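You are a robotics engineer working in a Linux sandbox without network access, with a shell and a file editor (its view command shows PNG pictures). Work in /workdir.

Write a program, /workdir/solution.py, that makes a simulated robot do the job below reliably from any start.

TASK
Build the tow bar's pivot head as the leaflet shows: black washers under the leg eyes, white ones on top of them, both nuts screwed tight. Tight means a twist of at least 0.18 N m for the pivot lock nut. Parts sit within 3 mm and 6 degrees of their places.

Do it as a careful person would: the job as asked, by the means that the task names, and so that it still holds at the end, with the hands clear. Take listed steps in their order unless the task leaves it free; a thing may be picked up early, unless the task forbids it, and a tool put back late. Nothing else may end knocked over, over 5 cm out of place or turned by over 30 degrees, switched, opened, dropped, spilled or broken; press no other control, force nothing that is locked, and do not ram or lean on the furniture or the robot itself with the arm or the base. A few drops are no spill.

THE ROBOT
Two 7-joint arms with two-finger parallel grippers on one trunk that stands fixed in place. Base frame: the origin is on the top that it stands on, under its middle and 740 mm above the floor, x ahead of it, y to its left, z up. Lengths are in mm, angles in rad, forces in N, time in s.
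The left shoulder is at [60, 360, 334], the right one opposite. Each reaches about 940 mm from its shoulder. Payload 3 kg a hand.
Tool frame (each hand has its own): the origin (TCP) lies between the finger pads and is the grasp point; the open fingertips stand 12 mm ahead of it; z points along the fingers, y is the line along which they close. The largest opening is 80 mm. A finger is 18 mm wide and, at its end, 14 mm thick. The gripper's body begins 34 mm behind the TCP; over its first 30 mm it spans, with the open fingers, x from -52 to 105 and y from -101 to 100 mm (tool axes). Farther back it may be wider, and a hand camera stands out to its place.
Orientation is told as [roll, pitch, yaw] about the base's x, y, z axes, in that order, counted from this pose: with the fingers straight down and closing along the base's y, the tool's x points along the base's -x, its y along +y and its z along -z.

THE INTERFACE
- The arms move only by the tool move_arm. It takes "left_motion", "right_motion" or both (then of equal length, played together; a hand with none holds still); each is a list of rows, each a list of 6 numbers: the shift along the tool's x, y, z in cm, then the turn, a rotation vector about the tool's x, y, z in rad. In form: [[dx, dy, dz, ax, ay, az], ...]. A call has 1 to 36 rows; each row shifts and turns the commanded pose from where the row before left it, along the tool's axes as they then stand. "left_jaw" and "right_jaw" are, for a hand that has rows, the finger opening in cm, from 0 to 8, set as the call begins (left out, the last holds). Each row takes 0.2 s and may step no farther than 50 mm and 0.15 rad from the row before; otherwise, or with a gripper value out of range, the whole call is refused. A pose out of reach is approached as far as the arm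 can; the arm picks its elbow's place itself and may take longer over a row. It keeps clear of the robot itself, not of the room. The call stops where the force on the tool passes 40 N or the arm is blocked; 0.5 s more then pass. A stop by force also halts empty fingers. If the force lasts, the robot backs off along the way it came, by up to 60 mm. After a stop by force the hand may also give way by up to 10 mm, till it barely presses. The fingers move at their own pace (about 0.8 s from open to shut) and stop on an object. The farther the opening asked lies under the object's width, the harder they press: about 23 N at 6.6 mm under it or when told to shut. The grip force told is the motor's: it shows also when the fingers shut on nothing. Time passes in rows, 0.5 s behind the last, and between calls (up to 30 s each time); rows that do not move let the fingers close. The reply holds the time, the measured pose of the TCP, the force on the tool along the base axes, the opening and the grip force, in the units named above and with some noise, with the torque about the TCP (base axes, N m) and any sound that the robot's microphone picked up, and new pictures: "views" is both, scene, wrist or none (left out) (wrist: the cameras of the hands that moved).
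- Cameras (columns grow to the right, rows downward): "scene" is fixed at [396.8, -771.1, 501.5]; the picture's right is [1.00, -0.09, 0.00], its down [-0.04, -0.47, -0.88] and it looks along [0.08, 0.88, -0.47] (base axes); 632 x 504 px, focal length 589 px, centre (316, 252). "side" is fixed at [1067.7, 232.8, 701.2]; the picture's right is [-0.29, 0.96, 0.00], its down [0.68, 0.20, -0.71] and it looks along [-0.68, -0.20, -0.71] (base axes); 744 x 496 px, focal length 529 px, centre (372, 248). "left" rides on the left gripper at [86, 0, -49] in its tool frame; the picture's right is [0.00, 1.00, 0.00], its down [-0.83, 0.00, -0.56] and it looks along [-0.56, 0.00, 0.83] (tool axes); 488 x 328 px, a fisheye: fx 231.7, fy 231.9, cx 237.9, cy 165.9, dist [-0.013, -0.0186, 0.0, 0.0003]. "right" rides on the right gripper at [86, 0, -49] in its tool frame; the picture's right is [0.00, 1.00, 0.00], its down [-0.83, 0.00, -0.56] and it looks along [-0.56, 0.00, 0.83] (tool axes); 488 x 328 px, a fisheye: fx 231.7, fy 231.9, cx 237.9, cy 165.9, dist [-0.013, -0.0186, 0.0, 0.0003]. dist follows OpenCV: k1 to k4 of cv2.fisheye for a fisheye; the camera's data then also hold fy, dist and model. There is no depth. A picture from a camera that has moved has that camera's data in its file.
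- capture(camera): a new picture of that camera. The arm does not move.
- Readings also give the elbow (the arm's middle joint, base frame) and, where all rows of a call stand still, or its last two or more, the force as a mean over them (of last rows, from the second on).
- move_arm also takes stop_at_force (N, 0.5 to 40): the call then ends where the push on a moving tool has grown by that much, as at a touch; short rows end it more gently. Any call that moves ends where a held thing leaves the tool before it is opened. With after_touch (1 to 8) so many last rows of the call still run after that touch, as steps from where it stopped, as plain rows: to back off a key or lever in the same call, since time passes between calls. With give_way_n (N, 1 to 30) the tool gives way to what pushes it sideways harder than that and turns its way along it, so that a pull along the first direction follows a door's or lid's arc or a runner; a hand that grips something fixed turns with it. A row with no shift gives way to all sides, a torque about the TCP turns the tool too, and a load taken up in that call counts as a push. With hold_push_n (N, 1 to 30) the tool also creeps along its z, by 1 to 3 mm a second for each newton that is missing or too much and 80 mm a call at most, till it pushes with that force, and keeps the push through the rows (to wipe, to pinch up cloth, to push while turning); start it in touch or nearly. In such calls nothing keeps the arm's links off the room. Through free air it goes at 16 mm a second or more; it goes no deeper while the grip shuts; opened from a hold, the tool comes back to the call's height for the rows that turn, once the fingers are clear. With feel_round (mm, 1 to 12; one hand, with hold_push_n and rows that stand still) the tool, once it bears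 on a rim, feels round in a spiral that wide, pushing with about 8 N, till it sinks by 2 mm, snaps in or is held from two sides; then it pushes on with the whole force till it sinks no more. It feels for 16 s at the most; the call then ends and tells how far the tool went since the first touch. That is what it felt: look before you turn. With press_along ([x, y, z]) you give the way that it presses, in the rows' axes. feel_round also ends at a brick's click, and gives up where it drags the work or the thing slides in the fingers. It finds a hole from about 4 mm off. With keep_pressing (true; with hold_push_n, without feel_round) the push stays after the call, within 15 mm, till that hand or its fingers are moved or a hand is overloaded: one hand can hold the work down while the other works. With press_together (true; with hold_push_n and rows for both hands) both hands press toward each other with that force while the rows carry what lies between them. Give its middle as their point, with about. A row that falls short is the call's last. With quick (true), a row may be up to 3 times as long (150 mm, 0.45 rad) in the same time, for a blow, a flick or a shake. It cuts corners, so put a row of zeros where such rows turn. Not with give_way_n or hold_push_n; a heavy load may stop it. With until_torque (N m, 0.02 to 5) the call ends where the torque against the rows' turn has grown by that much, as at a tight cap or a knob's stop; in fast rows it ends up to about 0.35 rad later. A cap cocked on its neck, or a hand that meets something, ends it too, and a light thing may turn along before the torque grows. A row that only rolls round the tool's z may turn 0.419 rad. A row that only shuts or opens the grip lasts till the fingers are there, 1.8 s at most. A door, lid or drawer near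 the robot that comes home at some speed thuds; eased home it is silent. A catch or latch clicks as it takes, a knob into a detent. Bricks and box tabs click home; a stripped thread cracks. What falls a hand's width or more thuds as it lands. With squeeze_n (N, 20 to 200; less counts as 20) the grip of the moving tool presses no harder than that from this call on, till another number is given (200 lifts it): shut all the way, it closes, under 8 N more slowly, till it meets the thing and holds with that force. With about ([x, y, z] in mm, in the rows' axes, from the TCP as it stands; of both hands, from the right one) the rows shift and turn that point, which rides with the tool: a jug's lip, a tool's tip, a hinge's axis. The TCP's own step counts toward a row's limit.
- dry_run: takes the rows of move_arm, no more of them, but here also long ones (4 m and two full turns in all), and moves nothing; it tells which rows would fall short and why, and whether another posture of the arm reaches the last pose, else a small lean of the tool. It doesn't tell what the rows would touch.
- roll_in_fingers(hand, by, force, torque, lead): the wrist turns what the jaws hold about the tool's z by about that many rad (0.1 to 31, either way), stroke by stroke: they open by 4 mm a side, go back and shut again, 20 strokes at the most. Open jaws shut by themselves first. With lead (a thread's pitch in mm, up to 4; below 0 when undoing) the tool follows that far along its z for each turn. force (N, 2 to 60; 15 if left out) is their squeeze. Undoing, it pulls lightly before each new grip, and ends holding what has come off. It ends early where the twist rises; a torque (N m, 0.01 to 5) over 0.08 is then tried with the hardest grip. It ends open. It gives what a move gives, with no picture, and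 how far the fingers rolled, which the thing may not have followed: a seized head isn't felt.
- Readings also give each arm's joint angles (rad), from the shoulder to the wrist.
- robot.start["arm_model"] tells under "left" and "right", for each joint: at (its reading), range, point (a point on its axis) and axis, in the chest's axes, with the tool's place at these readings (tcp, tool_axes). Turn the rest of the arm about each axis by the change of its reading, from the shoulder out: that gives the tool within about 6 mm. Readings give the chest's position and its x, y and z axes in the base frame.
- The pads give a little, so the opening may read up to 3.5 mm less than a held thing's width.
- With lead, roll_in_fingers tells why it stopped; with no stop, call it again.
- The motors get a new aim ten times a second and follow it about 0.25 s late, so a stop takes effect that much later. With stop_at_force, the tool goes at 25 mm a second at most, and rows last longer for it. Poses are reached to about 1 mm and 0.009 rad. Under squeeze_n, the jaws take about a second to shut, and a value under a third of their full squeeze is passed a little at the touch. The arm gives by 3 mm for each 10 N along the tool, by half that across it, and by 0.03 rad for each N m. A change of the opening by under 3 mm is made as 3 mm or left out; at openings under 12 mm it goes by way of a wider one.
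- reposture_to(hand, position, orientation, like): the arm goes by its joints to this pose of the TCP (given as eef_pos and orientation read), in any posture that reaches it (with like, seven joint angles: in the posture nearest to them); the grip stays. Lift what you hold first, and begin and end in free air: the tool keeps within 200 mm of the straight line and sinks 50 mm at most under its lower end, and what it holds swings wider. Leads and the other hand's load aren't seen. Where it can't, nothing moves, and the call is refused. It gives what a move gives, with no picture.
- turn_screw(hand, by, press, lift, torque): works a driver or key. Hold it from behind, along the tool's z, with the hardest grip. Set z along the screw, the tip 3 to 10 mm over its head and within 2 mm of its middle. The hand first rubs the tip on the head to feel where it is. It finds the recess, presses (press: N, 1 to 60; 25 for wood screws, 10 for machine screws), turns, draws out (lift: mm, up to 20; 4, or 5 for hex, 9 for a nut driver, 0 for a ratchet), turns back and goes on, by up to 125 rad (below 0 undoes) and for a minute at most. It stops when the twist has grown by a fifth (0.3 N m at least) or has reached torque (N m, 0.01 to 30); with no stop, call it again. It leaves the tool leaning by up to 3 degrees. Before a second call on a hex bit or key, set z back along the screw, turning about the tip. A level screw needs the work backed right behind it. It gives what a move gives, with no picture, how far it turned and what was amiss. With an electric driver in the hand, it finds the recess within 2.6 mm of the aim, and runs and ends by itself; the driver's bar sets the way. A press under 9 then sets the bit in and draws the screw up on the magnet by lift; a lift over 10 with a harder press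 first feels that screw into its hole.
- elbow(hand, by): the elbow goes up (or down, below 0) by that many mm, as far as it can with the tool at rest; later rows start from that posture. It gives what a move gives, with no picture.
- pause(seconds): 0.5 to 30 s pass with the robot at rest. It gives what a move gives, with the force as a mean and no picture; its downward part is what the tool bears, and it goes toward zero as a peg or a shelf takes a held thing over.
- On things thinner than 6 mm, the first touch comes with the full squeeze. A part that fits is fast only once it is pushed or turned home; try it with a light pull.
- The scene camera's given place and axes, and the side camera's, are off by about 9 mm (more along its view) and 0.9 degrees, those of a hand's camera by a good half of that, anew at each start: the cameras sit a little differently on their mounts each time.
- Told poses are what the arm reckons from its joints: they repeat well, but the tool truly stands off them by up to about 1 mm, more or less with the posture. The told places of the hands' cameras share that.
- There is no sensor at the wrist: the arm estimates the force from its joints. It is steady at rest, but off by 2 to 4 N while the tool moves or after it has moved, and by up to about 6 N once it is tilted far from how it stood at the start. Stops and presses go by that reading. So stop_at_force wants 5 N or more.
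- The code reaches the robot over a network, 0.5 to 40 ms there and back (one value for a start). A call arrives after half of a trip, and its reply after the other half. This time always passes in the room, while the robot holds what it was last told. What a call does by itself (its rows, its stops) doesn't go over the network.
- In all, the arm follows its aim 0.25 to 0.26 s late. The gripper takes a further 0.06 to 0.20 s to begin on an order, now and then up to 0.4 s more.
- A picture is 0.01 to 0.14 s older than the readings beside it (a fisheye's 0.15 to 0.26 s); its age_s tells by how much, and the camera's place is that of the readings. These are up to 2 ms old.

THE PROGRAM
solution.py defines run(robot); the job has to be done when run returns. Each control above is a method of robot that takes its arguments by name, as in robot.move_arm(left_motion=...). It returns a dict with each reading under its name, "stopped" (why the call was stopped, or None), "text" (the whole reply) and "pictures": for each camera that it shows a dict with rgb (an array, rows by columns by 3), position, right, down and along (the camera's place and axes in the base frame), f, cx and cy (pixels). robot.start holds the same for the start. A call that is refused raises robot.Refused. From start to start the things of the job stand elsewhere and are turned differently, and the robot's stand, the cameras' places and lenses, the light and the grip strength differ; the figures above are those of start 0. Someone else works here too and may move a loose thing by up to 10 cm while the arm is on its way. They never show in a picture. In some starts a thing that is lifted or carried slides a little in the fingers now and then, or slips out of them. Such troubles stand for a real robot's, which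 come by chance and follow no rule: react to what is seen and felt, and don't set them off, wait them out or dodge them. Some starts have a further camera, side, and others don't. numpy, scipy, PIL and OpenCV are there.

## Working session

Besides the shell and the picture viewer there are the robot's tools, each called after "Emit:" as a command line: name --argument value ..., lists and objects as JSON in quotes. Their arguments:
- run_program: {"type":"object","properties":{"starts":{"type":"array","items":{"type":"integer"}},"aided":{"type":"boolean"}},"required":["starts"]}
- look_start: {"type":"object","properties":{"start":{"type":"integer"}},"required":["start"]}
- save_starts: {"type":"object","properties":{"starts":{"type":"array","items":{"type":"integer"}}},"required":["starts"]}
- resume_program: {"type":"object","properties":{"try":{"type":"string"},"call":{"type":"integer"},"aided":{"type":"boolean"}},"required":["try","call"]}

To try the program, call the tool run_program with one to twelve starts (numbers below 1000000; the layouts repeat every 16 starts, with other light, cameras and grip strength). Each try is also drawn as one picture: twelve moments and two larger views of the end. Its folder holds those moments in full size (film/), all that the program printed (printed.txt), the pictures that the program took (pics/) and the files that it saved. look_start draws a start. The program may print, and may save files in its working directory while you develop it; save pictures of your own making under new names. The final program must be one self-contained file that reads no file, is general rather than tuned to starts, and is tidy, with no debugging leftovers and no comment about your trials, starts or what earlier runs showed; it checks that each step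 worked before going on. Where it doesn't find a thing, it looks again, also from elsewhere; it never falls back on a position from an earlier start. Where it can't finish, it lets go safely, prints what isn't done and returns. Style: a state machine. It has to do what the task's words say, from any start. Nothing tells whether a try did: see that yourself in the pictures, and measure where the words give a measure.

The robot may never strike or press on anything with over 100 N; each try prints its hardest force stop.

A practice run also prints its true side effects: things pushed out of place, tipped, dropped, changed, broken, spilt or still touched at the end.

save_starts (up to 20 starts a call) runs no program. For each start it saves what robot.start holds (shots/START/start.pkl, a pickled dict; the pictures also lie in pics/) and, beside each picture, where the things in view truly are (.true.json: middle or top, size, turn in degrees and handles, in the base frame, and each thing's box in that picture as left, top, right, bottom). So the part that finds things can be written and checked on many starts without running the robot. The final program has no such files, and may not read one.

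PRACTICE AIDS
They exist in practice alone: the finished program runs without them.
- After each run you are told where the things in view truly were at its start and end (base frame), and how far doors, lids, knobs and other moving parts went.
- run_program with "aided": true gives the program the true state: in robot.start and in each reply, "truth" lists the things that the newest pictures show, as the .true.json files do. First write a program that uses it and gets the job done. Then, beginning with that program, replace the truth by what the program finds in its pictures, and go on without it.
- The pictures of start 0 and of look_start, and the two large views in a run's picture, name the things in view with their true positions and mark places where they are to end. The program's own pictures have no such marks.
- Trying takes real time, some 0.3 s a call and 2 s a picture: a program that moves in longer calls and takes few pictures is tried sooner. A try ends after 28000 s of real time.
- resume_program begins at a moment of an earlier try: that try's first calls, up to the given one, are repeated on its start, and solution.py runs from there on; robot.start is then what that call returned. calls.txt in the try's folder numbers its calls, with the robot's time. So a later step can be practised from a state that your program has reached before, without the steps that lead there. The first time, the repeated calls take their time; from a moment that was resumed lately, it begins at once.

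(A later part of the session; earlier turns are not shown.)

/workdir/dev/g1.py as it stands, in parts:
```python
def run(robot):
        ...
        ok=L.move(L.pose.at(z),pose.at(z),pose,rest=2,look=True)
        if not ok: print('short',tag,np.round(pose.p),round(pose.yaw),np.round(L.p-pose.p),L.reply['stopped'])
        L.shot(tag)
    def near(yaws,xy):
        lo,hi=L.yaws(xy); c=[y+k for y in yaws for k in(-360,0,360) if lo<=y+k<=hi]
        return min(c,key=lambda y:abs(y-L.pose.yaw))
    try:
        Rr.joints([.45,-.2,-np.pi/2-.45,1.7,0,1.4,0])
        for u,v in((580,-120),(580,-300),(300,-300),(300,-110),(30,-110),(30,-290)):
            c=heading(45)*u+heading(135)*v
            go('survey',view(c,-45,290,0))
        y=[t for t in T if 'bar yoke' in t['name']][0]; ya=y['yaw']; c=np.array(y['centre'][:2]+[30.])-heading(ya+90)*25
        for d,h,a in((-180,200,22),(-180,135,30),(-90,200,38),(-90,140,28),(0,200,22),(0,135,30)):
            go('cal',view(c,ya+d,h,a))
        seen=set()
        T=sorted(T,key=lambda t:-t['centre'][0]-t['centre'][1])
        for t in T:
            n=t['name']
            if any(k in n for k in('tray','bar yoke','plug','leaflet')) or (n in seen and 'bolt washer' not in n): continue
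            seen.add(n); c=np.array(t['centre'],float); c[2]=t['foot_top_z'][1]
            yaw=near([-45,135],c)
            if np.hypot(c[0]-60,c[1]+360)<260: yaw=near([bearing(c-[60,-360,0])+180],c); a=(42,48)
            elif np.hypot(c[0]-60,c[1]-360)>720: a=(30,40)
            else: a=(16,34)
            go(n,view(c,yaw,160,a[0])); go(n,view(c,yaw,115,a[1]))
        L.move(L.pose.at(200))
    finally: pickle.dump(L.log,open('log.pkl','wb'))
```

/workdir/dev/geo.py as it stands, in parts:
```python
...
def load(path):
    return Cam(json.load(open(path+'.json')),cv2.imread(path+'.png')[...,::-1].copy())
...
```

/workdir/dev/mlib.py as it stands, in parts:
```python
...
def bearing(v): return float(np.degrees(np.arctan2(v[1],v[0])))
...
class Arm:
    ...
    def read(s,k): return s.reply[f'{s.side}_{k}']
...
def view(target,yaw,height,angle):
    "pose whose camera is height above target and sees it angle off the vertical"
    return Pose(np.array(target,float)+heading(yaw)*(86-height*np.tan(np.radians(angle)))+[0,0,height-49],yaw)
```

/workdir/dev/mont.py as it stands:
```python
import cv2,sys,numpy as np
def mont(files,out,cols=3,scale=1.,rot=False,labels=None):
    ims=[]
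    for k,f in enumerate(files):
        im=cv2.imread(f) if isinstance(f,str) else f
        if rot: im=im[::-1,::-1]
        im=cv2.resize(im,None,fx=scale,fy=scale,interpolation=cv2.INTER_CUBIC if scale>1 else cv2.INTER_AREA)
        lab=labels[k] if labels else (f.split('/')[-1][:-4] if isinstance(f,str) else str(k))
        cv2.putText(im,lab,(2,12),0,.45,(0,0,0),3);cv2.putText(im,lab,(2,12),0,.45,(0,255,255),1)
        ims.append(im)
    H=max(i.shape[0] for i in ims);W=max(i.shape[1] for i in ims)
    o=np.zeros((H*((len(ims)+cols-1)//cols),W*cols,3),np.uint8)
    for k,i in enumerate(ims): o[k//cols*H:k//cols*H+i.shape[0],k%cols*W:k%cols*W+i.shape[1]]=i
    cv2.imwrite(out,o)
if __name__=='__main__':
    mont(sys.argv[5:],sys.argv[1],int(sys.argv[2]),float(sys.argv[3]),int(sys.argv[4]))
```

View /workdir/tmp/a.png

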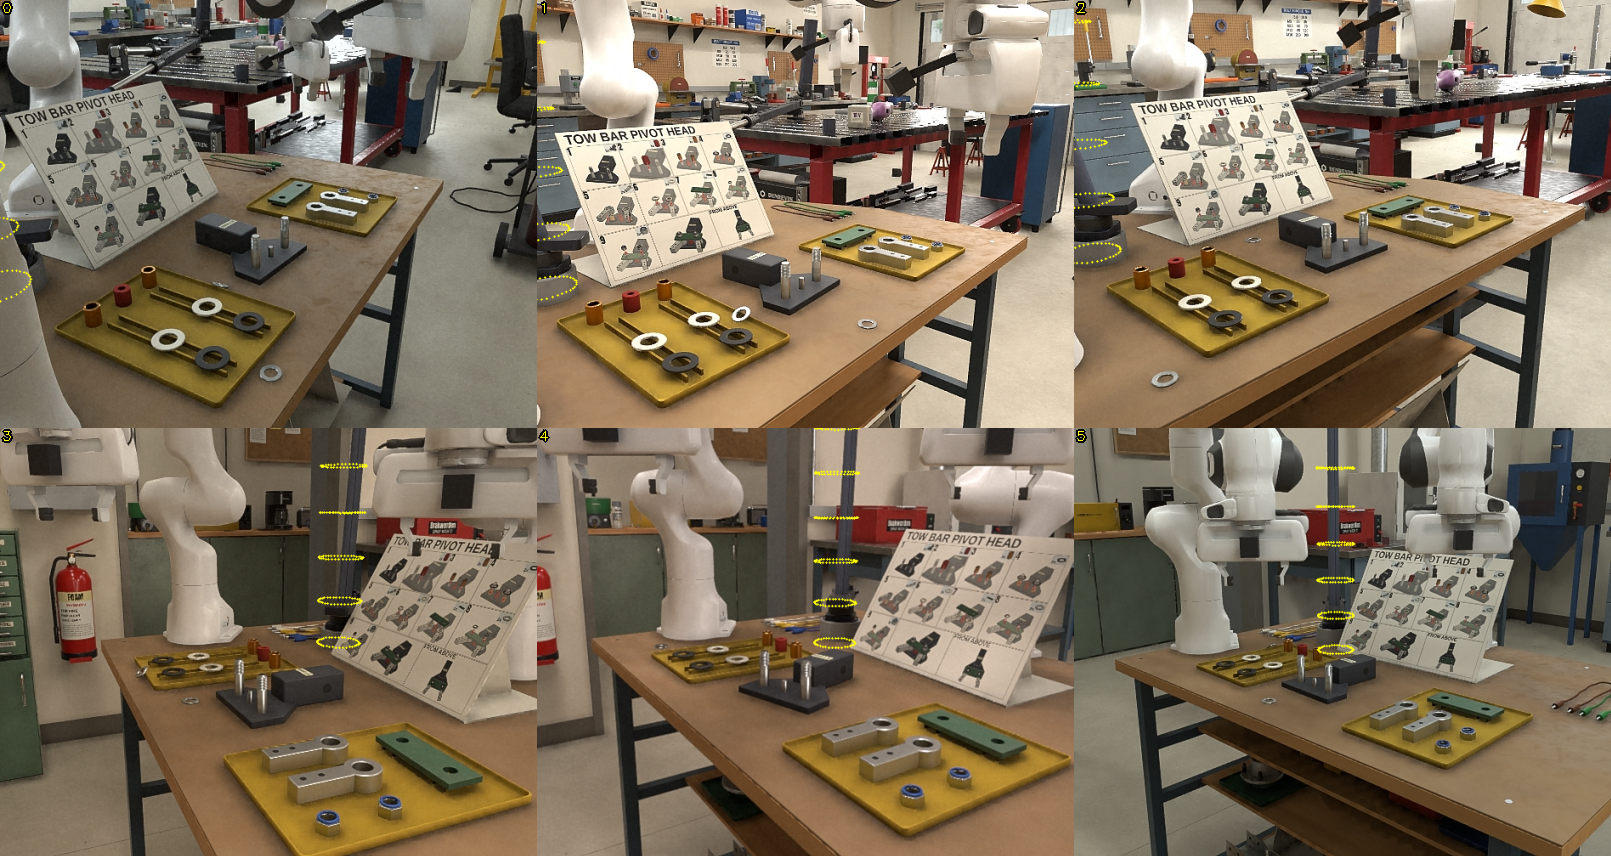

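```bash
cd /workdir; python3 - <<'E'
s=open('dev/g1.py').read()
s=s.replace("""for u,v in((580,-120),(580,-300),(300,-300),(300,-110),(30,-110),(30,-290)):""","""for u,v,yw in((580,-160,-45),(300,-110,-45),(30,-130,-45),(25,-290,-45),(200,-420,-135),(150,-330,-225),(380,-400,-215)):""").replace("view(c,-45,290,0)","view(c,yw,290,0)")
s=s.replace("if np.hypot(c[0]-60,c[1]+360)<260: yaw=near([bearing(c-[60,-360,0])+180],c); a=(42,48)","if np.hypot(c[0]-60,c[1]+360)<260: yaw=near([min(bearing(c-[60,-360,0]),50)+180],c); a=(40,46)")
open('dev/g1.py','w').write(s)
E
cat dev/mlib.py dev/g1.py > solution.py
```

```text
(no output)
```

Emit:
run_program --starts '[0,2,3,4,5,7,9,10,11,13,14,15]' --aided true

```text
start 0: the program ran to its end; ended at 80 s after 33 calls; force stops 0; side effects: none; picture: runs/014_start0/film.png
truly, at the start (base frame, mm): tow bar yoke middle [396.0, 43.0, 37.0], turned 45.0 degrees; pivot bushing middle [134.0, -148.0, 20.0], turned 45.0 degrees; black thrust washer middle [290.0, -283.0, 15.0], turned 45.0 degrees; leg eye middle [614.0, 110.0, 16.0], turned 45.0 degrees; white thrust washer middle [237.0, -230.0, 15.0], turned 45.0 degrees; pivot bolt washer middle [388.0, -278.0, 2.0], turned 96.0 degrees; pivot bushing middle [219.0, -64.0, 20.0], turned 45.0 degrees; black thrust washer middle [354.0, -219.0, 15.0], turned 45.0 degrees; leg eye middle [668.0, 164.0, 16.0], turned 45.0 degrees; white thrust washer middle [301.0, -166.0, 15.0], turned 45.0 degrees; pivot bolt washer middle [304.0, -35.0, 2.0], turned -50.0 degrees; leg bumper middle [177.0, -106.0, 18.0], turned 45.0 degrees; yoke top plate middle [569.0, 251.0, 17.0], turned 45.0 degrees; pivot lock nut middle [749.0, 176.0, 12.0], turned 45.0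 degrees; pivot lock nut middle [696.0, 229.0, 12.0], turned 45.0 degrees; pivot leg tray middle [629.0, 191.0, 7.0], turned 45.0 degrees
truly, at the end (base frame, mm): tow bar yoke middle [396.0, 43.0, 37.0], turned 45.0 degrees; pivot bushing middle [134.0, -148.0, 20.0], turned 45.0 degrees; black thrust washer middle [290.0, -283.0, 15.0], turned 45.0 degrees; leg eye middle [614.0, 110.0, 16.0], turned 45.0 degrees; white thrust washer middle [237.0, -230.0, 15.0], turned 45.0 degrees; pivot bolt washer middle [388.0, -278.0, 2.0], turned 96.0 degrees; pivot bushing middle [219.0, -64.0, 20.0], turned 45.0 degrees; black thrust washer middle [354.0, -219.0, 15.0], turned 45.0 degrees; leg eye middle [668.0, 164.0, 16.0], turned 45.0 degrees; white thrust washer middle [301.0, -166.0, 15.0], turned 45.0 degrees; pivot bolt washer middle [304.0, -35.0, 2.0], turned -50.0 degrees; leg bumper middle [177.0, -106.0, 18.0], turned 45.0 degrees; yoke top plate middle [569.0, 251.0, 17.0], turned 45.0 degrees; pivot lock nut middle [749.0, 176.0, 12.0], turned 45.0 degrees; pivot lock nut middle [696.0, 229.0, 12.0], turned 45.0 degrees; pivot washer tray middle [255.0, -184.0, 7.0], turned 45.0 degrees

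start 2: the program ran to its end; ended at 78 s after 33 calls; force stops 0; side effects: none; picture: runs/014_start2/film.png
truly, at the start (base frame, mm): tow bar yoke middle [411.0, 9.0, 37.0], turned 47.0 degrees; pivot bushing middle [149.0, -166.0, 20.0], turned 45.0 degrees; black thrust washer middle [305.0, -300.0, 15.0], turned 45.0 degrees; leg eye middle [614.0, 110.0, 16.0], turned 45.0 degrees; white thrust washer middle [252.0, -247.0, 15.0], turned 45.0 degrees; pivot bolt washer middle [380.0, -301.0, 10.0], turned -160.0 degrees; pivot bushing middle [234.0, -81.0, 20.0], turned 45.0 degrees; black thrust washer middle [369.0, -236.0, 15.0], turned 45.0 degrees; leg eye middle [668.0, 164.0, 16.0], turned 45.0 degrees; white thrust washer middle [316.0, -183.0, 15.0], turned 45.0 degrees; pivot bolt washer middle [465.0, -145.0, 2.0], turned -162.0 degrees; leg bumper middle [192.0, -123.0, 18.0], turned 45.0 degrees; yoke top plate middle [569.0, 251.0, 17.0], turned 45.0 degrees; pivot lock nut middle [749.0, 176.0, 12.0], turned 45.0 degrees; pivot lock nut middle [696.0, 229.0, 12.0], turned 45.0 degrees; pivot leg tray middle [629.0, 191.0, 7.0], turned 45.0 degrees
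truly, at the end (base frame, mm): tow bar yoke middle [411.0, 9.0, 37.0], turned 47.0 degrees; pivot bushing middle [149.0, -166.0, 20.0], turned 45.0 degrees; black thrust washer middle [305.0, -300.0, 15.0], turned 45.0 degrees; leg eye middle [614.0, 110.0, 16.0], turned 45.0 degrees; white thrust washer middle [252.0, -247.0, 15.0], turned 45.0 degrees; pivot bolt washer middle [380.0, -301.0, 10.0], turned -160.0 degrees; pivot bushing middle [234.0, -81.0, 20.0], turned 45.0 degrees; black thrust washer middle [369.0, -236.0, 15.0], turned 45.0 degrees; leg eye middle [668.0, 164.0, 16.0], turned 45.0 degrees; white thrust washer middle [316.0, -183.0, 15.0], turned 45.0 degrees; pivot bolt washer middle [465.0, -145.0, 2.0], turned -162.0 degrees; leg bumper middle [192.0, -123.0, 18.0], turned 45.0 degrees; yoke top plate middle [569.0, 251.0, 17.0], turned 45.0 degrees; pivot lock nut middle [749.0, 176.0, 12.0], turned 45.0 degrees; pivot lock nut middle [696.0, 229.0, 12.0], turned 45.0 degrees; pivot washer tray middle [270.0, -201.0, 7.0], turned 45.0 degrees

start 3: the program ran to its end; ended at 78 s after 33 calls; force stops 0; side effects: none; picture: runs/014_start3/film.png
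truly, at the start (base frame, mm): tow bar yoke middle [396.0, 18.0, 37.0], turned 40.0 degrees; pivot bushing middle [134.0, -148.0, 20.0], turned 45.0 degrees; black thrust washer middle [290.0, -283.0, 15.0], turned 45.0 degrees; leg eye middle [614.0, 110.0, 16.0], turned 45.0 degrees; white thrust washer middle [237.0, -230.0, 15.0], turned 45.0 degrees; pivot bolt washer middle [360.0, -316.0, 2.0], turned -1.0 degrees; pivot bushing middle [219.0, -64.0, 20.0], turned 45.0 degrees; black thrust washer middle [354.0, -219.0, 15.0], turned 45.0 degrees; leg eye middle [668.0, 164.0, 16.0], turned 45.0 degrees; white thrust washer middle [301.0, -166.0, 15.0], turned 45.0 degrees; pivot bolt washer middle [332.0, -101.0, 9.0], turned -36.0 degrees; leg bumper middle [177.0, -106.0, 18.0], turned 45.0 degrees; yoke top plate middle [569.0, 251.0, 17.0], turned 45.0 degrees; pivot lock nut middle [749.0, 176.0, 12.0], turned 45.0 degrees; pivot lock nut middle [696.0, 229.0, 12.0], turned 45.0 degrees; pivot leg tray middle [629.0, 191.0, 7.0], turned 45.0 degrees
truly, at the end (base frame, mm): tow bar yoke middle [396.0, 18.0, 37.0], turned 40.0 degrees; pivot bushing middle [134.0, -148.0, 20.0], turned 45.0 degrees; black thrust washer middle [290.0, -283.0, 15.0], turned 45.0 degrees; leg eye middle [614.0, 110.0, 16.0], turned 45.0 degrees; white thrust washer middle [237.0, -230.0, 15.0], turned 45.0 degrees; pivot bolt washer middle [360.0, -316.0, 2.0], turned -1.0 degrees; pivot bushing middle [219.0, -64.0, 20.0], turned 45.0 degrees; black thrust washer middle [354.0, -219.0, 15.0], turned 45.0 degrees; leg eye middle [668.0, 164.0, 16.0], turned 45.0 degrees; white thrust washer middle [301.0, -166.0, 15.0], turned 45.0 degrees; pivot bolt washer middle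 [332.0, -101.0, 9.0], turned -36.0 degrees; leg bumper middle [177.0, -106.0, 18.0], turned 45.0 degrees; yoke top plate middle [569.0, 251.0, 17.0], turned 45.0 degrees; pivot lock nut middle [749.0, 176.0, 12.0], turned 45.0 degrees; pivot lock nut middle [696.0, 229.0, 12.0], turned 45.0 degrees; pivot washer tray middle [255.0, -184.0, 7.0], turned 45.0 degrees

start 4: the program ran to its end; ended at 77 s after 33 calls; force stops 0; side effects: none; picture: runs/014_start4/film.png
truly, at the start (base frame, mm): tow bar yoke middle [406.0, 15.0, 37.0], turned 45.0 degrees; pivot bushing middle [137.0, -159.0, 20.0], turned 46.0 degrees; black thrust washer middle [295.0, -290.0, 15.0], turned 46.0 degrees; leg eye middle [614.0, 110.0, 16.0], turned 45.0 degrees; white thrust washer middle [241.0, -238.0, 15.0], turned 46.0 degrees; pivot bolt washer middle [587.0, -78.0, 2.0], turned -159.0 degrees; pivot bushing middle [220.0, -73.0, 20.0], turned 46.0 degrees; black thrust washer middle [357.0, -225.0, 15.0], turned 46.0 degrees; leg eye middle [668.0, 164.0, 16.0], turned 45.0 degrees; white thrust washer middle [303.0, -173.0, 15.0], turned 46.0 degrees; pivot bolt washer middle [360.0, -107.0, 2.0], turned 167.0 degrees; leg bumper middle [178.0, -116.0, 18.0], turned 46.0 degrees; yoke top plate middle [569.0, 251.0, 17.0], turned 45.0 degrees; pivot lock nut middle [749.0, 176.0, 12.0], turned 45.0 degrees; pivot lock nut middle [696.0, 229.0, 12.0], turned 45.0 degrees; pivot leg tray middle [629.0, 191.0, 7.0], turned 45.0 degrees
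truly, at the end (base frame, mm): tow bar yoke middle [406.0, 15.0, 37.0], turned 45.0 degrees; pivot bushing middle [137.0, -159.0, 20.0], turned 46.0 degrees; black thrust washer middle [295.0, -290.0, 15.0], turned 46.0 degrees; leg eye middle [614.0, 110.0, 16.0], turned 45.0 degrees; white thrust washer middle [241.0, -238.0, 15.0], turned 46.0 degrees; pivot bolt washer middle [587.0, -78.0, 2.0], turned -159.0 degrees; pivot bushing middle [220.0, -73.0, 20.0], turned 46.0 degrees; black thrust washer middle [357.0, -225.0, 15.0], turned 46.0 degrees; leg eye middle [668.0, 164.0, 16.0], turned 45.0 degrees; white thrust washer middle [303.0, -173.0, 15.0], turned 46.0 degrees; pivot bolt washer middle [360.0, -107.0, 2.0], turned 167.0 degrees; leg bumper middle [178.0, -116.0, 18.0], turned 46.0 degrees; yoke top plate middle [569.0, 251.0, 17.0], turned 45.0 degrees; pivot lock nut middle [749.0, 176.0, 12.0], turned 45.0 degrees; pivot lock nut middle [696.0, 229.0, 12.0], turned 45.0 degrees; pivot washer tray middle [258.0, -192.0, 7.0], turned 46.0 degrees
short survey [ 284. -248.  241.] -45 [ 1. -1. -0.] None
short pivot lock nut [777. 148. 131.] -45 [-1.  2.  1.] None
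short pivot bolt washer [ 388. -135.  114.] -45 [ 0. -1. -2.] None

start 5: the program ran to its end; ended at 81 s after 33 calls; force stops 0; side effects: none; picture: runs/014_start5/film.png
truly, at the start (base frame, mm): tow bar yoke middle [350.0, -12.0, 37.0], turned 44.0 degrees; pivot bushing middle [103.0, -196.0, 20.0], turned 46.0 degrees; black thrust washer middle [262.0, -327.0, 15.0], turned 46.0 degrees; leg eye middle [579.0, 75.0, 16.0], turned 45.0 degrees; white thrust washer middle [207.0, -275.0, 15.0], turned 46.0 degrees; pivot bolt washer middle [459.0, -199.0, 2.0], turned -39.0 degrees; pivot bushing middle [186.0, -109.0, 20.0], turned 46.0 degrees; black thrust washer middle [324.0, -261.0, 15.0], turned 46.0 degrees; leg eye middle [632.0, 128.0, 16.0], turned 45.0 degrees; white thrust washer middle [269.0, -210.0, 15.0], turned 46.0 degrees; pivot bolt washer middle [250.0, -153.0, 6.0], turned -17.0 degrees; leg bumper middle [144.0, -153.0, 18.0], turned 46.0 degrees; yoke top plate middle [534.0, 216.0, 17.0], turned 45.0 degrees; pivot lock nut middle [713.0, 141.0, 12.0], turned 45.0 degrees; pivot lock nut middle [660.0, 194.0, 12.0], turned 45.0 degrees; brown bullet plug middle [510.0, 407.0, 7.0], turned -135.0 degrees
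truly, at the end (base frame, mm): tow bar yoke middle [350.0, -12.0, 37.0], turned 44.0 degrees; pivot bushing middle [103.0, -196.0, 20.0], turned 46.0 degrees; black thrust washer middle [262.0, -327.0, 15.0], turned 46.0 degrees; leg eye middle [579.0, 75.0, 16.0], turned 45.0 degrees; white thrust washer middle [207.0, -275.0, 15.0], turned 46.0 degrees; pivot bolt washer middle [459.0, -199.0, 2.0], turned -39.0 degrees; pivot bushing middle [186.0, -109.0, 20.0], turned 46.0 degrees; black thrust washer middle [324.0, -261.0, 15.0], turned 46.0 degrees; leg eye middle [632.0, 128.0, 16.0], turned 45.0 degrees; white thrust washer middle [269.0, -210.0, 15.0], turned 46.0 degrees; pivot bolt washer middle [250.0, -153.0, 6.0], turned -17.0 degrees; leg bumper middle [144.0, -153.0, 18.0], turned 46.0 degrees; yoke top plate middle [534.0, 216.0, 17.0], turned 45.0 degrees; pivot lock nut middle [713.0, 141.0, 12.0], turned 45.0 degrees; pivot lock nut middle [660.0, 194.0, 12.0], turned 45.0 degrees; pivot washer tray middle [224.0, -229.0, 7.0], turned 46.0 degrees

start 7: the program ran to its end; ended at 79 s after 33 calls; force stops 0; side effects: none; picture: runs/014_start7/film.png
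truly, at the start (base frame, mm): tow bar yoke middle [386.0, 12.0, 37.0], turned 51.0 degrees; pivot bushing middle [118.0, -117.0, 20.0], turned 42.0 degrees; black thrust washer middle [267.0, -259.0, 15.0], turned 42.0 degrees; leg eye middle [614.0, 110.0, 16.0], turned 45.0 degrees; white thrust washer middle [216.0, -203.0, 15.0], turned 42.0 degrees; pivot bolt washer middle [529.0, -148.0, 2.0], turned 38.0 degrees; pivot bushing middle [206.0, -36.0, 20.0], turned 42.0 degrees; black thrust washer middle [333.0, -198.0, 15.0], turned 42.0 degrees; leg eye middle [668.0, 164.0, 16.0], turned 45.0 degrees; white thrust washer middle [283.0, -142.0, 15.0], turned 42.0 degrees; pivot bolt washer middle [337.0, -122.0, 12.0], turned 111.0 degrees; leg bumper middle [162.0, -77.0, 18.0], turned 42.0 degrees; yoke top plate middle [569.0, 251.0, 17.0], turned 45.0 degrees; pivot lock nut middle [749.0, 176.0, 12.0], turned 45.0 degrees; pivot lock nut middle [696.0, 229.0, 12.0], turned 45.0 degrees; pivot leg tray middle [629.0, 191.0, 7.0], turned 45.0 degrees
truly, at the end (base frame, mm): tow bar yoke middle [386.0, 12.0, 37.0], turned 51.0 degrees; pivot bushing middle [118.0, -117.0, 20.0], turned 42.0 degrees; black thrust washer middle [267.0, -259.0, 15.0], turned 42.0 degrees; leg eye middle [614.0, 110.0, 16.0], turned 45.0 degrees; white thrust washer middle [216.0, -203.0, 15.0], turned 42.0 degrees; pivot bolt washer middle [529.0, -148.0, 2.0], turned 38.0 degrees; pivot bushing middle [206.0, -36.0, 20.0], turned 42.0 degrees; black thrust washer middle [333.0, -198.0, 15.0], turned 42.0 degrees; leg eye middle [668.0, 164.0, 16.0], turned 45.0 degrees; white thrust washer middle [283.0, -142.0, 15.0], turned 42.0 degrees; pivot bolt washer middle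 [337.0, -122.0, 12.0], turned 111.0 degrees; leg bumper middle [162.0, -77.0, 18.0], turned 42.0 degrees; yoke top plate middle [569.0, 251.0, 17.0], turned 45.0 degrees; pivot lock nut middle [749.0, 176.0, 12.0], turned 45.0 degrees; pivot lock nut middle [696.0, 229.0, 12.0], turned 45.0 degrees; pivot washer tray middle [236.0, -158.0, 7.0], turned 42.0 degrees
short cal [409.   0. 181.] 51 [ 1. -1.  0.] None
short yoke top plate [575. 245.  87.] -45 [ 0. -0. -2.] None

start 9: the program ran to its end; ended at 81 s after 33 calls; force stops 0; side effects: none; picture: runs/014_start9/film.png
truly, at the start (base frame, mm): tow bar yoke middle [339.0, -24.0, 37.0], turned 44.0 degrees; pivot bushing middle [108.0, -201.0, 20.0], turned 47.0 degrees; black thrust washer middle [268.0, -330.0, 15.0], turned 47.0 degrees; leg eye middle [579.0, 75.0, 16.0], turned 45.0 degrees; white thrust washer middle [213.0, -279.0, 15.0], turned 47.0 degrees; pivot bolt washer middle [493.0, -175.0, 2.0], turned -87.0 degrees; pivot bushing middle [189.0, -113.0, 20.0], turned 47.0 degrees; black thrust washer middle [330.0, -263.0, 15.0], turned 47.0 degrees; leg eye middle [633.0, 128.0, 16.0], turned 45.0 degrees; white thrust washer middle [274.0, -213.0, 15.0], turned 47.0 degrees; pivot bolt washer middle [410.0, -200.0, 2.0], turned 82.0 degrees; leg bumper middle [148.0, -157.0, 18.0], turned 47.0 degrees; yoke top plate middle [534.0, 216.0, 17.0], turned 45.0 degrees; pivot lock nut middle [713.0, 141.0, 12.0], turned 45.0 degrees; pivot lock nut middle [660.0, 194.0, 12.0], turned 45.0 degrees; pivot leg tray middle [594.0, 156.0, 7.0], turned 45.0 degrees
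truly, at the end (base frame, mm): tow bar yoke middle [339.0, -24.0, 37.0], turned 44.0 degrees; pivot bushing middle [108.0, -201.0, 20.0], turned 47.0 degrees; black thrust washer middle [268.0, -330.0, 15.0], turned 47.0 degrees; leg eye middle [579.0, 75.0, 16.0], turned 45.0 degrees; white thrust washer middle [213.0, -279.0, 15.0], turned 47.0 degrees; pivot bolt washer middle [493.0, -175.0, 2.0], turned -87.0 degrees; pivot bushing middle [189.0, -113.0, 20.0], turned 47.0 degrees; black thrust washer middle [330.0, -263.0, 15.0], turned 47.0 degrees; leg eye middle [633.0, 128.0, 16.0], turned 45.0 degrees; white thrust washer middle [274.0, -213.0, 15.0], turned 47.0 degrees; pivot bolt washer middle [410.0, -200.0, 2.0], turned 82.0 degrees; leg bumper middle [148.0, -157.0, 18.0], turned 47.0 degrees; yoke top plate middle [534.0, 216.0, 17.0], turned 45.0 degrees; pivot lock nut middle [713.0, 141.0, 12.0], turned 45.0 degrees; pivot lock nut middle [660.0, 194.0, 12.0], turned 45.0 degrees; pivot washer tray middle [229.0, -232.0, 7.0], turned 47.0 degrees
short leg eye [639. 122.  93.] -45 [ 2. -0.  0.] None

start 10: the program ran to its end; ended at 83 s after 33 calls; force stops 0; side effects: none; picture: runs/014_start10/film.png
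truly, at the start (base frame, mm): tow bar yoke middle [350.0, -18.0, 37.0], turned 43.0 degrees; pivot bushing middle [116.0, -194.0, 20.0], turned 38.0 degrees; black thrust washer middle [254.0, -346.0, 15.0], turned 38.0 degrees; leg eye middle [579.0, 75.0, 16.0], turned 45.0 degrees; white thrust washer middle [208.0, -287.0, 15.0], turned 38.0 degrees; pivot bolt washer middle [216.0, -352.0, 6.0], turned -171.0 degrees; pivot bushing middle [211.0, -120.0, 20.0], turned 38.0 degrees; black thrust washer middle [325.0, -291.0, 15.0], turned 38.0 degrees; leg eye middle [633.0, 128.0, 16.0], turned 45.0 degrees; white thrust washer middle [279.0, -232.0, 15.0], turned 38.0 degrees; pivot bolt washer middle [207.0, 34.0, 2.0], turned -114.0 degrees; leg bumper middle [163.0, -157.0, 18.0], turned 38.0 degrees; yoke top plate middle [534.0, 216.0, 17.0], turned 45.0 degrees; pivot lock nut middle [713.0, 141.0, 12.0], turned 45.0 degrees; pivot lock nut middle [660.0, 194.0, 12.0], turned 45.0 degrees; pivot leg tray middle [594.0, 156.0, 7.0], turned 45.0 degrees
truly, at the end (base frame, mm): tow bar yoke middle [350.0, -18.0, 37.0], turned 43.0 degrees; pivot bushing middle [116.0, -194.0, 20.0], turned 38.0 degrees; black thrust washer middle [254.0, -346.0, 15.0], turned 38.0 degrees; leg eye middle [579.0, 75.0, 16.0], turned 45.0 degrees; white thrust washer middle [208.0, -287.0, 15.0], turned 38.0 degrees; pivot bolt washer middle [216.0, -352.0, 6.0], turned -171.0 degrees; pivot bushing middle [211.0, -120.0, 20.0], turned 38.0 degrees; black thrust washer middle [325.0, -291.0, 15.0], turned 38.0 degrees; leg eye middle [633.0, 128.0, 16.0], turned 45.0 degrees; white thrust washer middle [279.0, -232.0, 15.0], turned 38.0 degrees; pivot bolt washer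 middle [207.0, 34.0, 2.0], turned -114.0 degrees; leg bumper middle [163.0, -157.0, 18.0], turned 38.0 degrees; yoke top plate middle [534.0, 216.0, 17.0], turned 45.0 degrees; pivot lock nut middle [713.0, 141.0, 12.0], turned 45.0 degrees; pivot lock nut middle [660.0, 194.0, 12.0], turned 45.0 degrees; pivot washer tray middle [231.0, -244.0, 7.0], turned 38.0 degrees
short pivot bolt washer [ 264. -350.  118.] -177 [-29.  82.   0.] None
short pivot bolt washer [ 249. -350.   73.] -177 [-14.  83.  46.] None

start 11: the program ran to its end; ended at 81 s after 33 calls; force stops 0; side effects: none; picture: runs/014_start11/film.png
truly, at the start (base frame, mm): tow bar yoke middle [401.0, 21.0, 37.0], turned 39.0 degrees; pivot bushing middle [114.0, -133.0, 20.0], turned 48.0 degrees; black thrust washer middle [276.0, -259.0, 15.0], turned 48.0 degrees; leg eye middle [614.0, 110.0, 16.0], turned 45.0 degrees; white thrust washer middle [220.0, -209.0, 15.0], turned 48.0 degrees; pivot bolt washer middle [293.0, -368.0, 2.0], turned -64.0 degrees; pivot bushing middle [194.0, -44.0, 20.0], turned 48.0 degrees; black thrust washer middle [336.0, -192.0, 15.0], turned 48.0 degrees; leg eye middle [668.0, 164.0, 16.0], turned 45.0 degrees; white thrust washer middle [281.0, -142.0, 15.0], turned 48.0 degrees; pivot bolt washer middle [506.0, -114.0, 2.0], turned 6.0 degrees; leg bumper middle [154.0, -88.0, 18.0], turned 48.0 degrees; yoke top plate middle [569.0, 251.0, 17.0], turned 45.0 degrees; pivot lock nut middle [749.0, 176.0, 12.0], turned 45.0 degrees; pivot lock nut middle [696.0, 229.0, 12.0], turned 45.0 degrees; pivot leg tray middle [629.0, 191.0, 7.0], turned 45.0 degrees
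truly, at the end (base frame, mm): tow bar yoke middle [401.0, 21.0, 37.0], turned 39.0 degrees; pivot bushing middle [114.0, -133.0, 20.0], turned 48.0 degrees; black thrust washer middle [276.0, -259.0, 15.0], turned 48.0 degrees; leg eye middle [614.0, 110.0, 16.0], turned 45.0 degrees; white thrust washer middle [220.0, -209.0, 15.0], turned 48.0 degrees; pivot bolt washer middle [293.0, -368.0, 2.0], turned -64.0 degrees; pivot bushing middle [194.0, -44.0, 20.0], turned 48.0 degrees; black thrust washer middle [336.0, -192.0, 15.0], turned 48.0 degrees; leg eye middle [668.0, 164.0, 16.0], turned 45.0 degrees; white thrust washer middle [281.0, -142.0, 15.0], turned 48.0 degrees; pivot bolt washer middle [506.0, -114.0, 2.0], turned 6.0 degrees; leg bumper middle [154.0, -88.0, 18.0], turned 48.0 degrees; yoke top plate middle [569.0, 251.0, 17.0], turned 45.0 degrees; pivot lock nut middle [749.0, 176.0, 12.0], turned 45.0 degrees; pivot lock nut middle [696.0, 229.0, 12.0], turned 45.0 degrees; pivot washer tray middle [236.0, -162.0, 7.0], turned 48.0 degrees

start 13: the program ran to its end; ended at 81 s after 33 calls; force stops 0; side effects: none; picture: runs/014_start13/film.png
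truly, at the start (base frame, mm): tow bar yoke middle [406.0, 30.0, 37.0], turned 44.0 degrees; pivot bushing middle [132.0, -142.0, 20.0], turned 46.0 degrees; black thrust washer middle [290.0, -274.0, 15.0], turned 46.0 degrees; leg eye middle [614.0, 110.0, 16.0], turned 45.0 degrees; white thrust washer middle [236.0, -222.0, 15.0], turned 46.0 degrees; pivot bolt washer middle [245.0, -391.0, 2.0], turned 150.0 degrees; pivot bushing middle [215.0, -56.0, 20.0], turned 46.0 degrees; black thrust washer middle [352.0, -209.0, 15.0], turned 46.0 degrees; leg eye middle [668.0, 164.0, 16.0], turned 45.0 degrees; white thrust washer middle [298.0, -157.0, 15.0], turned 46.0 degrees; pivot bolt washer middle [269.0, 81.0, 2.0], turned -136.0 degrees; leg bumper middle [173.0, -99.0, 18.0], turned 46.0 degrees; yoke top plate middle [569.0, 251.0, 17.0], turned 45.0 degrees; pivot lock nut middle [749.0, 176.0, 12.0], turned 45.0 degrees; pivot lock nut middle [696.0, 229.0, 12.0], turned 45.0 degrees; pivot leg tray middle [629.0, 191.0, 7.0], turned 45.0 degrees
truly, at the end (base frame, mm): tow bar yoke middle [406.0, 30.0, 37.0], turned 44.0 degrees; pivot bushing middle [132.0, -142.0, 20.0], turned 46.0 degrees; black thrust washer middle [290.0, -274.0, 15.0], turned 46.0 degrees; leg eye middle [614.0, 110.0, 16.0], turned 45.0 degrees; white thrust washer middle [236.0, -222.0, 15.0], turned 46.0 degrees; pivot bolt washer middle [245.0, -391.0, 2.0], turned 150.0 degrees; pivot bushing middle [215.0, -56.0, 20.0], turned 46.0 degrees; black thrust washer middle [352.0, -209.0, 15.0], turned 46.0 degrees; leg eye middle [668.0, 164.0, 16.0], turned 45.0 degrees; white thrust washer middle [298.0, -157.0, 15.0], turned 46.0 degrees; pivot bolt washer middle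 [269.0, 81.0, 2.0], turned -136.0 degrees; leg bumper middle [197.0, -116.0, 18.0], turned 47.0 degrees; yoke top plate middle [569.0, 251.0, 17.0], turned 45.0 degrees; pivot lock nut middle [749.0, 176.0, 12.0], turned 45.0 degrees; pivot lock nut middle [696.0, 229.0, 12.0], turned 45.0 degrees; pivot washer tray middle [253.0, -175.0, 7.0], turned 46.0 degrees
short pivot bolt washer [ 293. -399.  114.] -190 [-16.  40.  -0.] None
short pivot bolt washer [ 278. -396.   69.] -190 [-1. 38. 45.] None

start 14: the program ran to its end; ended at 78 s after 33 calls; force stops 0; side effects: none; picture: runs/014_start14/film.png
truly, at the start (base frame, mm): tow bar yoke middle [396.0, 43.0, 37.0], turned 45.0 degrees; pivot bushing middle [134.0, -148.0, 20.0], turned 45.0 degrees; black thrust washer middle [290.0, -283.0, 15.0], turned 45.0 degrees; leg eye middle [614.0, 110.0, 16.0], turned 45.0 degrees; white thrust washer middle [237.0, -230.0, 15.0], turned 45.0 degrees; pivot bolt washer middle [71.0, -120.0, 2.0], turned -63.0 degrees; pivot bushing middle [219.0, -64.0, 20.0], turned 45.0 degrees; black thrust washer middle [354.0, -219.0, 15.0], turned 45.0 degrees; leg eye middle [668.0, 164.0, 16.0], turned 45.0 degrees; white thrust washer middle [301.0, -166.0, 15.0], turned 45.0 degrees; pivot bolt washer middle [453.0, -149.0, 2.0], turned -83.0 degrees; leg bumper middle [177.0, -106.0, 18.0], turned 45.0 degrees; yoke top plate middle [569.0, 251.0, 17.0], turned 45.0 degrees; pivot lock nut middle [749.0, 176.0, 12.0], turned 45.0 degrees; pivot lock nut middle [696.0, 229.0, 12.0], turned 45.0 degrees; pivot leg tray middle [629.0, 191.0, 7.0], turned 45.0 degrees
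truly, at the end (base frame, mm): tow bar yoke middle [396.0, 43.0, 37.0], turned 45.0 degrees; pivot bushing middle [134.0, -148.0, 20.0], turned 45.0 degrees; black thrust washer middle [290.0, -283.0, 15.0], turned 45.0 degrees; leg eye middle [614.0, 110.0, 16.0], turned 45.0 degrees; white thrust washer middle [237.0, -230.0, 15.0], turned 45.0 degrees; pivot bolt washer middle [71.0, -120.0, 2.0], turned -63.0 degrees; pivot bushing middle [219.0, -64.0, 20.0], turned 45.0 degrees; black thrust washer middle [354.0, -219.0, 15.0], turned 45.0 degrees; leg eye middle [668.0, 164.0, 16.0], turned 45.0 degrees; white thrust washer middle [301.0, -166.0, 15.0], turned 45.0 degrees; pivot bolt washer middle [453.0, -149.0, 2.0], turned -83.0 degrees; leg bumper middle [177.0, -106.0, 18.0], turned 45.0 degrees; yoke top plate middle [569.0, 251.0, 17.0], turned 45.0 degrees; pivot lock nut middle [749.0, 176.0, 12.0], turned 45.0 degrees; pivot lock nut middle [696.0, 229.0, 12.0], turned 45.0 degrees; blue bullet plug middle [-8.0, -111.0, 7.0], turned -135.0 degrees
short pivot bolt washer [102. -83. 114.] -130 [19. -8.  0.] None
short pivot bolt washer [ 92. -95.  69.] -130 [29.  4. 45.] None

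start 15: the program ran to its end; ended at 79 s after 33 calls; force stops 0; side effects: none; picture: runs/014_start15/film.png
truly, at the start (base frame, mm): tow bar yoke middle [396.0, 43.0, 37.0], turned 45.0 degrees; pivot bushing middle [134.0, -148.0, 20.0], turned 45.0 degrees; black thrust washer middle [290.0, -283.0, 15.0], turned 45.0 degrees; leg eye middle [614.0, 110.0, 16.0], turned 45.0 degrees; white thrust washer middle [237.0, -230.0, 15.0], turned 45.0 degrees; pivot bolt washer middle [239.0, -394.0, 2.0], turned 160.0 degrees; pivot bushing middle [219.0, -64.0, 20.0], turned 45.0 degrees; black thrust washer middle [354.0, -219.0, 15.0], turned 45.0 degrees; leg eye middle [668.0, 164.0, 16.0], turned 45.0 degrees; white thrust washer middle [301.0, -166.0, 15.0], turned 45.0 degrees; pivot bolt washer middle [463.0, -145.0, 2.0], turned 140.0 degrees; leg bumper middle [177.0, -106.0, 18.0], turned 45.0 degrees; yoke top plate middle [569.0, 251.0, 17.0], turned 45.0 degrees; pivot lock nut middle [749.0, 176.0, 12.0], turned 45.0 degrees; pivot lock nut middle [696.0, 229.0, 12.0], turned 45.0 degrees; brown bullet plug middle [546.0, 443.0, 7.0], turned -135.0 degrees
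truly, at the end (base frame, mm): tow bar yoke middle [396.0, 43.0, 37.0], turned 45.0 degrees; pivot bushing middle [134.0, -148.0, 20.0], turned 45.0 degrees; black thrust washer middle [290.0, -283.0, 15.0], turned 45.0 degrees; leg eye middle [614.0, 110.0, 16.0], turned 45.0 degrees; white thrust washer middle [237.0, -230.0, 15.0], turned 45.0 degrees; pivot bolt washer middle [239.0, -394.0, 2.0], turned 160.0 degrees; pivot bushing middle [219.0, -64.0, 20.0], turned 45.0 degrees; black thrust washer middle [354.0, -219.0, 15.0], turned 45.0 degrees; leg eye middle [668.0, 164.0, 16.0], turned 45.0 degrees; white thrust washer middle [301.0, -166.0, 15.0], turned 45.0 degrees; pivot bolt washer middle [463.0, -145.0, 2.0], turned 140.0 degrees; leg bumper middle [177.0, -106.0, 18.0], turned 45.0 degrees; yoke top plate middle [569.0, 251.0, 17.0], turned 45.0 degrees; pivot lock nut middle [749.0, 176.0, 12.0], turned 45.0 degrees; pivot lock nut middle [696.0, 229.0, 12.0], turned 45.0 degrees; pivot washer tray middle [255.0, -184.0, 7.0], turned 45.0 degrees
short pivot bolt washer [ 286. -403.  114.] -191 [-41. 116.  -0.] None
short pivot bolt washer [ 272. -400.   69.] -191 [-26. 113.  45.] None
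```

```bash
cd /workdir; cat > dev/data.py <<'E'
import sys; sys.path.insert(0,'/workdir/dev'); sys.path.insert(0,'/workdir')
import pickle,glob,json,numpy as np,cv2
from mont import mont
def log(s): return pickle.load(open(glob.glob(f'/workdir/runs/01[34]_start{s}/log.pkl')[0],'rb'))
def truth(s):
    T={}
    for f in glob.glob(f'/workdir/shots/{s}/pics/*.true.json'):
        for t in json.load(open(f))['things']: T[(t['name'],tuple(t['centre']))]=t
    return list(T.values())
def yoke_truth(s):
    y=[t for t in truth(s) if 'bar yoke' in t['name']][0]; a=np.radians(y['yaw'])
    return np.array(y['centre'][:2])-66.5*np.array([-np.sin(a),np.cos(a)]),y['yaw']
E
python3 - <<'E'
import sys; sys.path.insert(0,'dev')
from data import *
ims=[]
for s,i in ((0,8),(8,7),(7,10),(13,12)):
    im=log(s)[i]['pic']['rgb'][::-1,::-1,::-1]
    ims.append(np.ascontiguousarray(im[60:328,60:430]))
mont(ims,'tmp/a.png',2,2.2)
E
```

```text
(no output)
```

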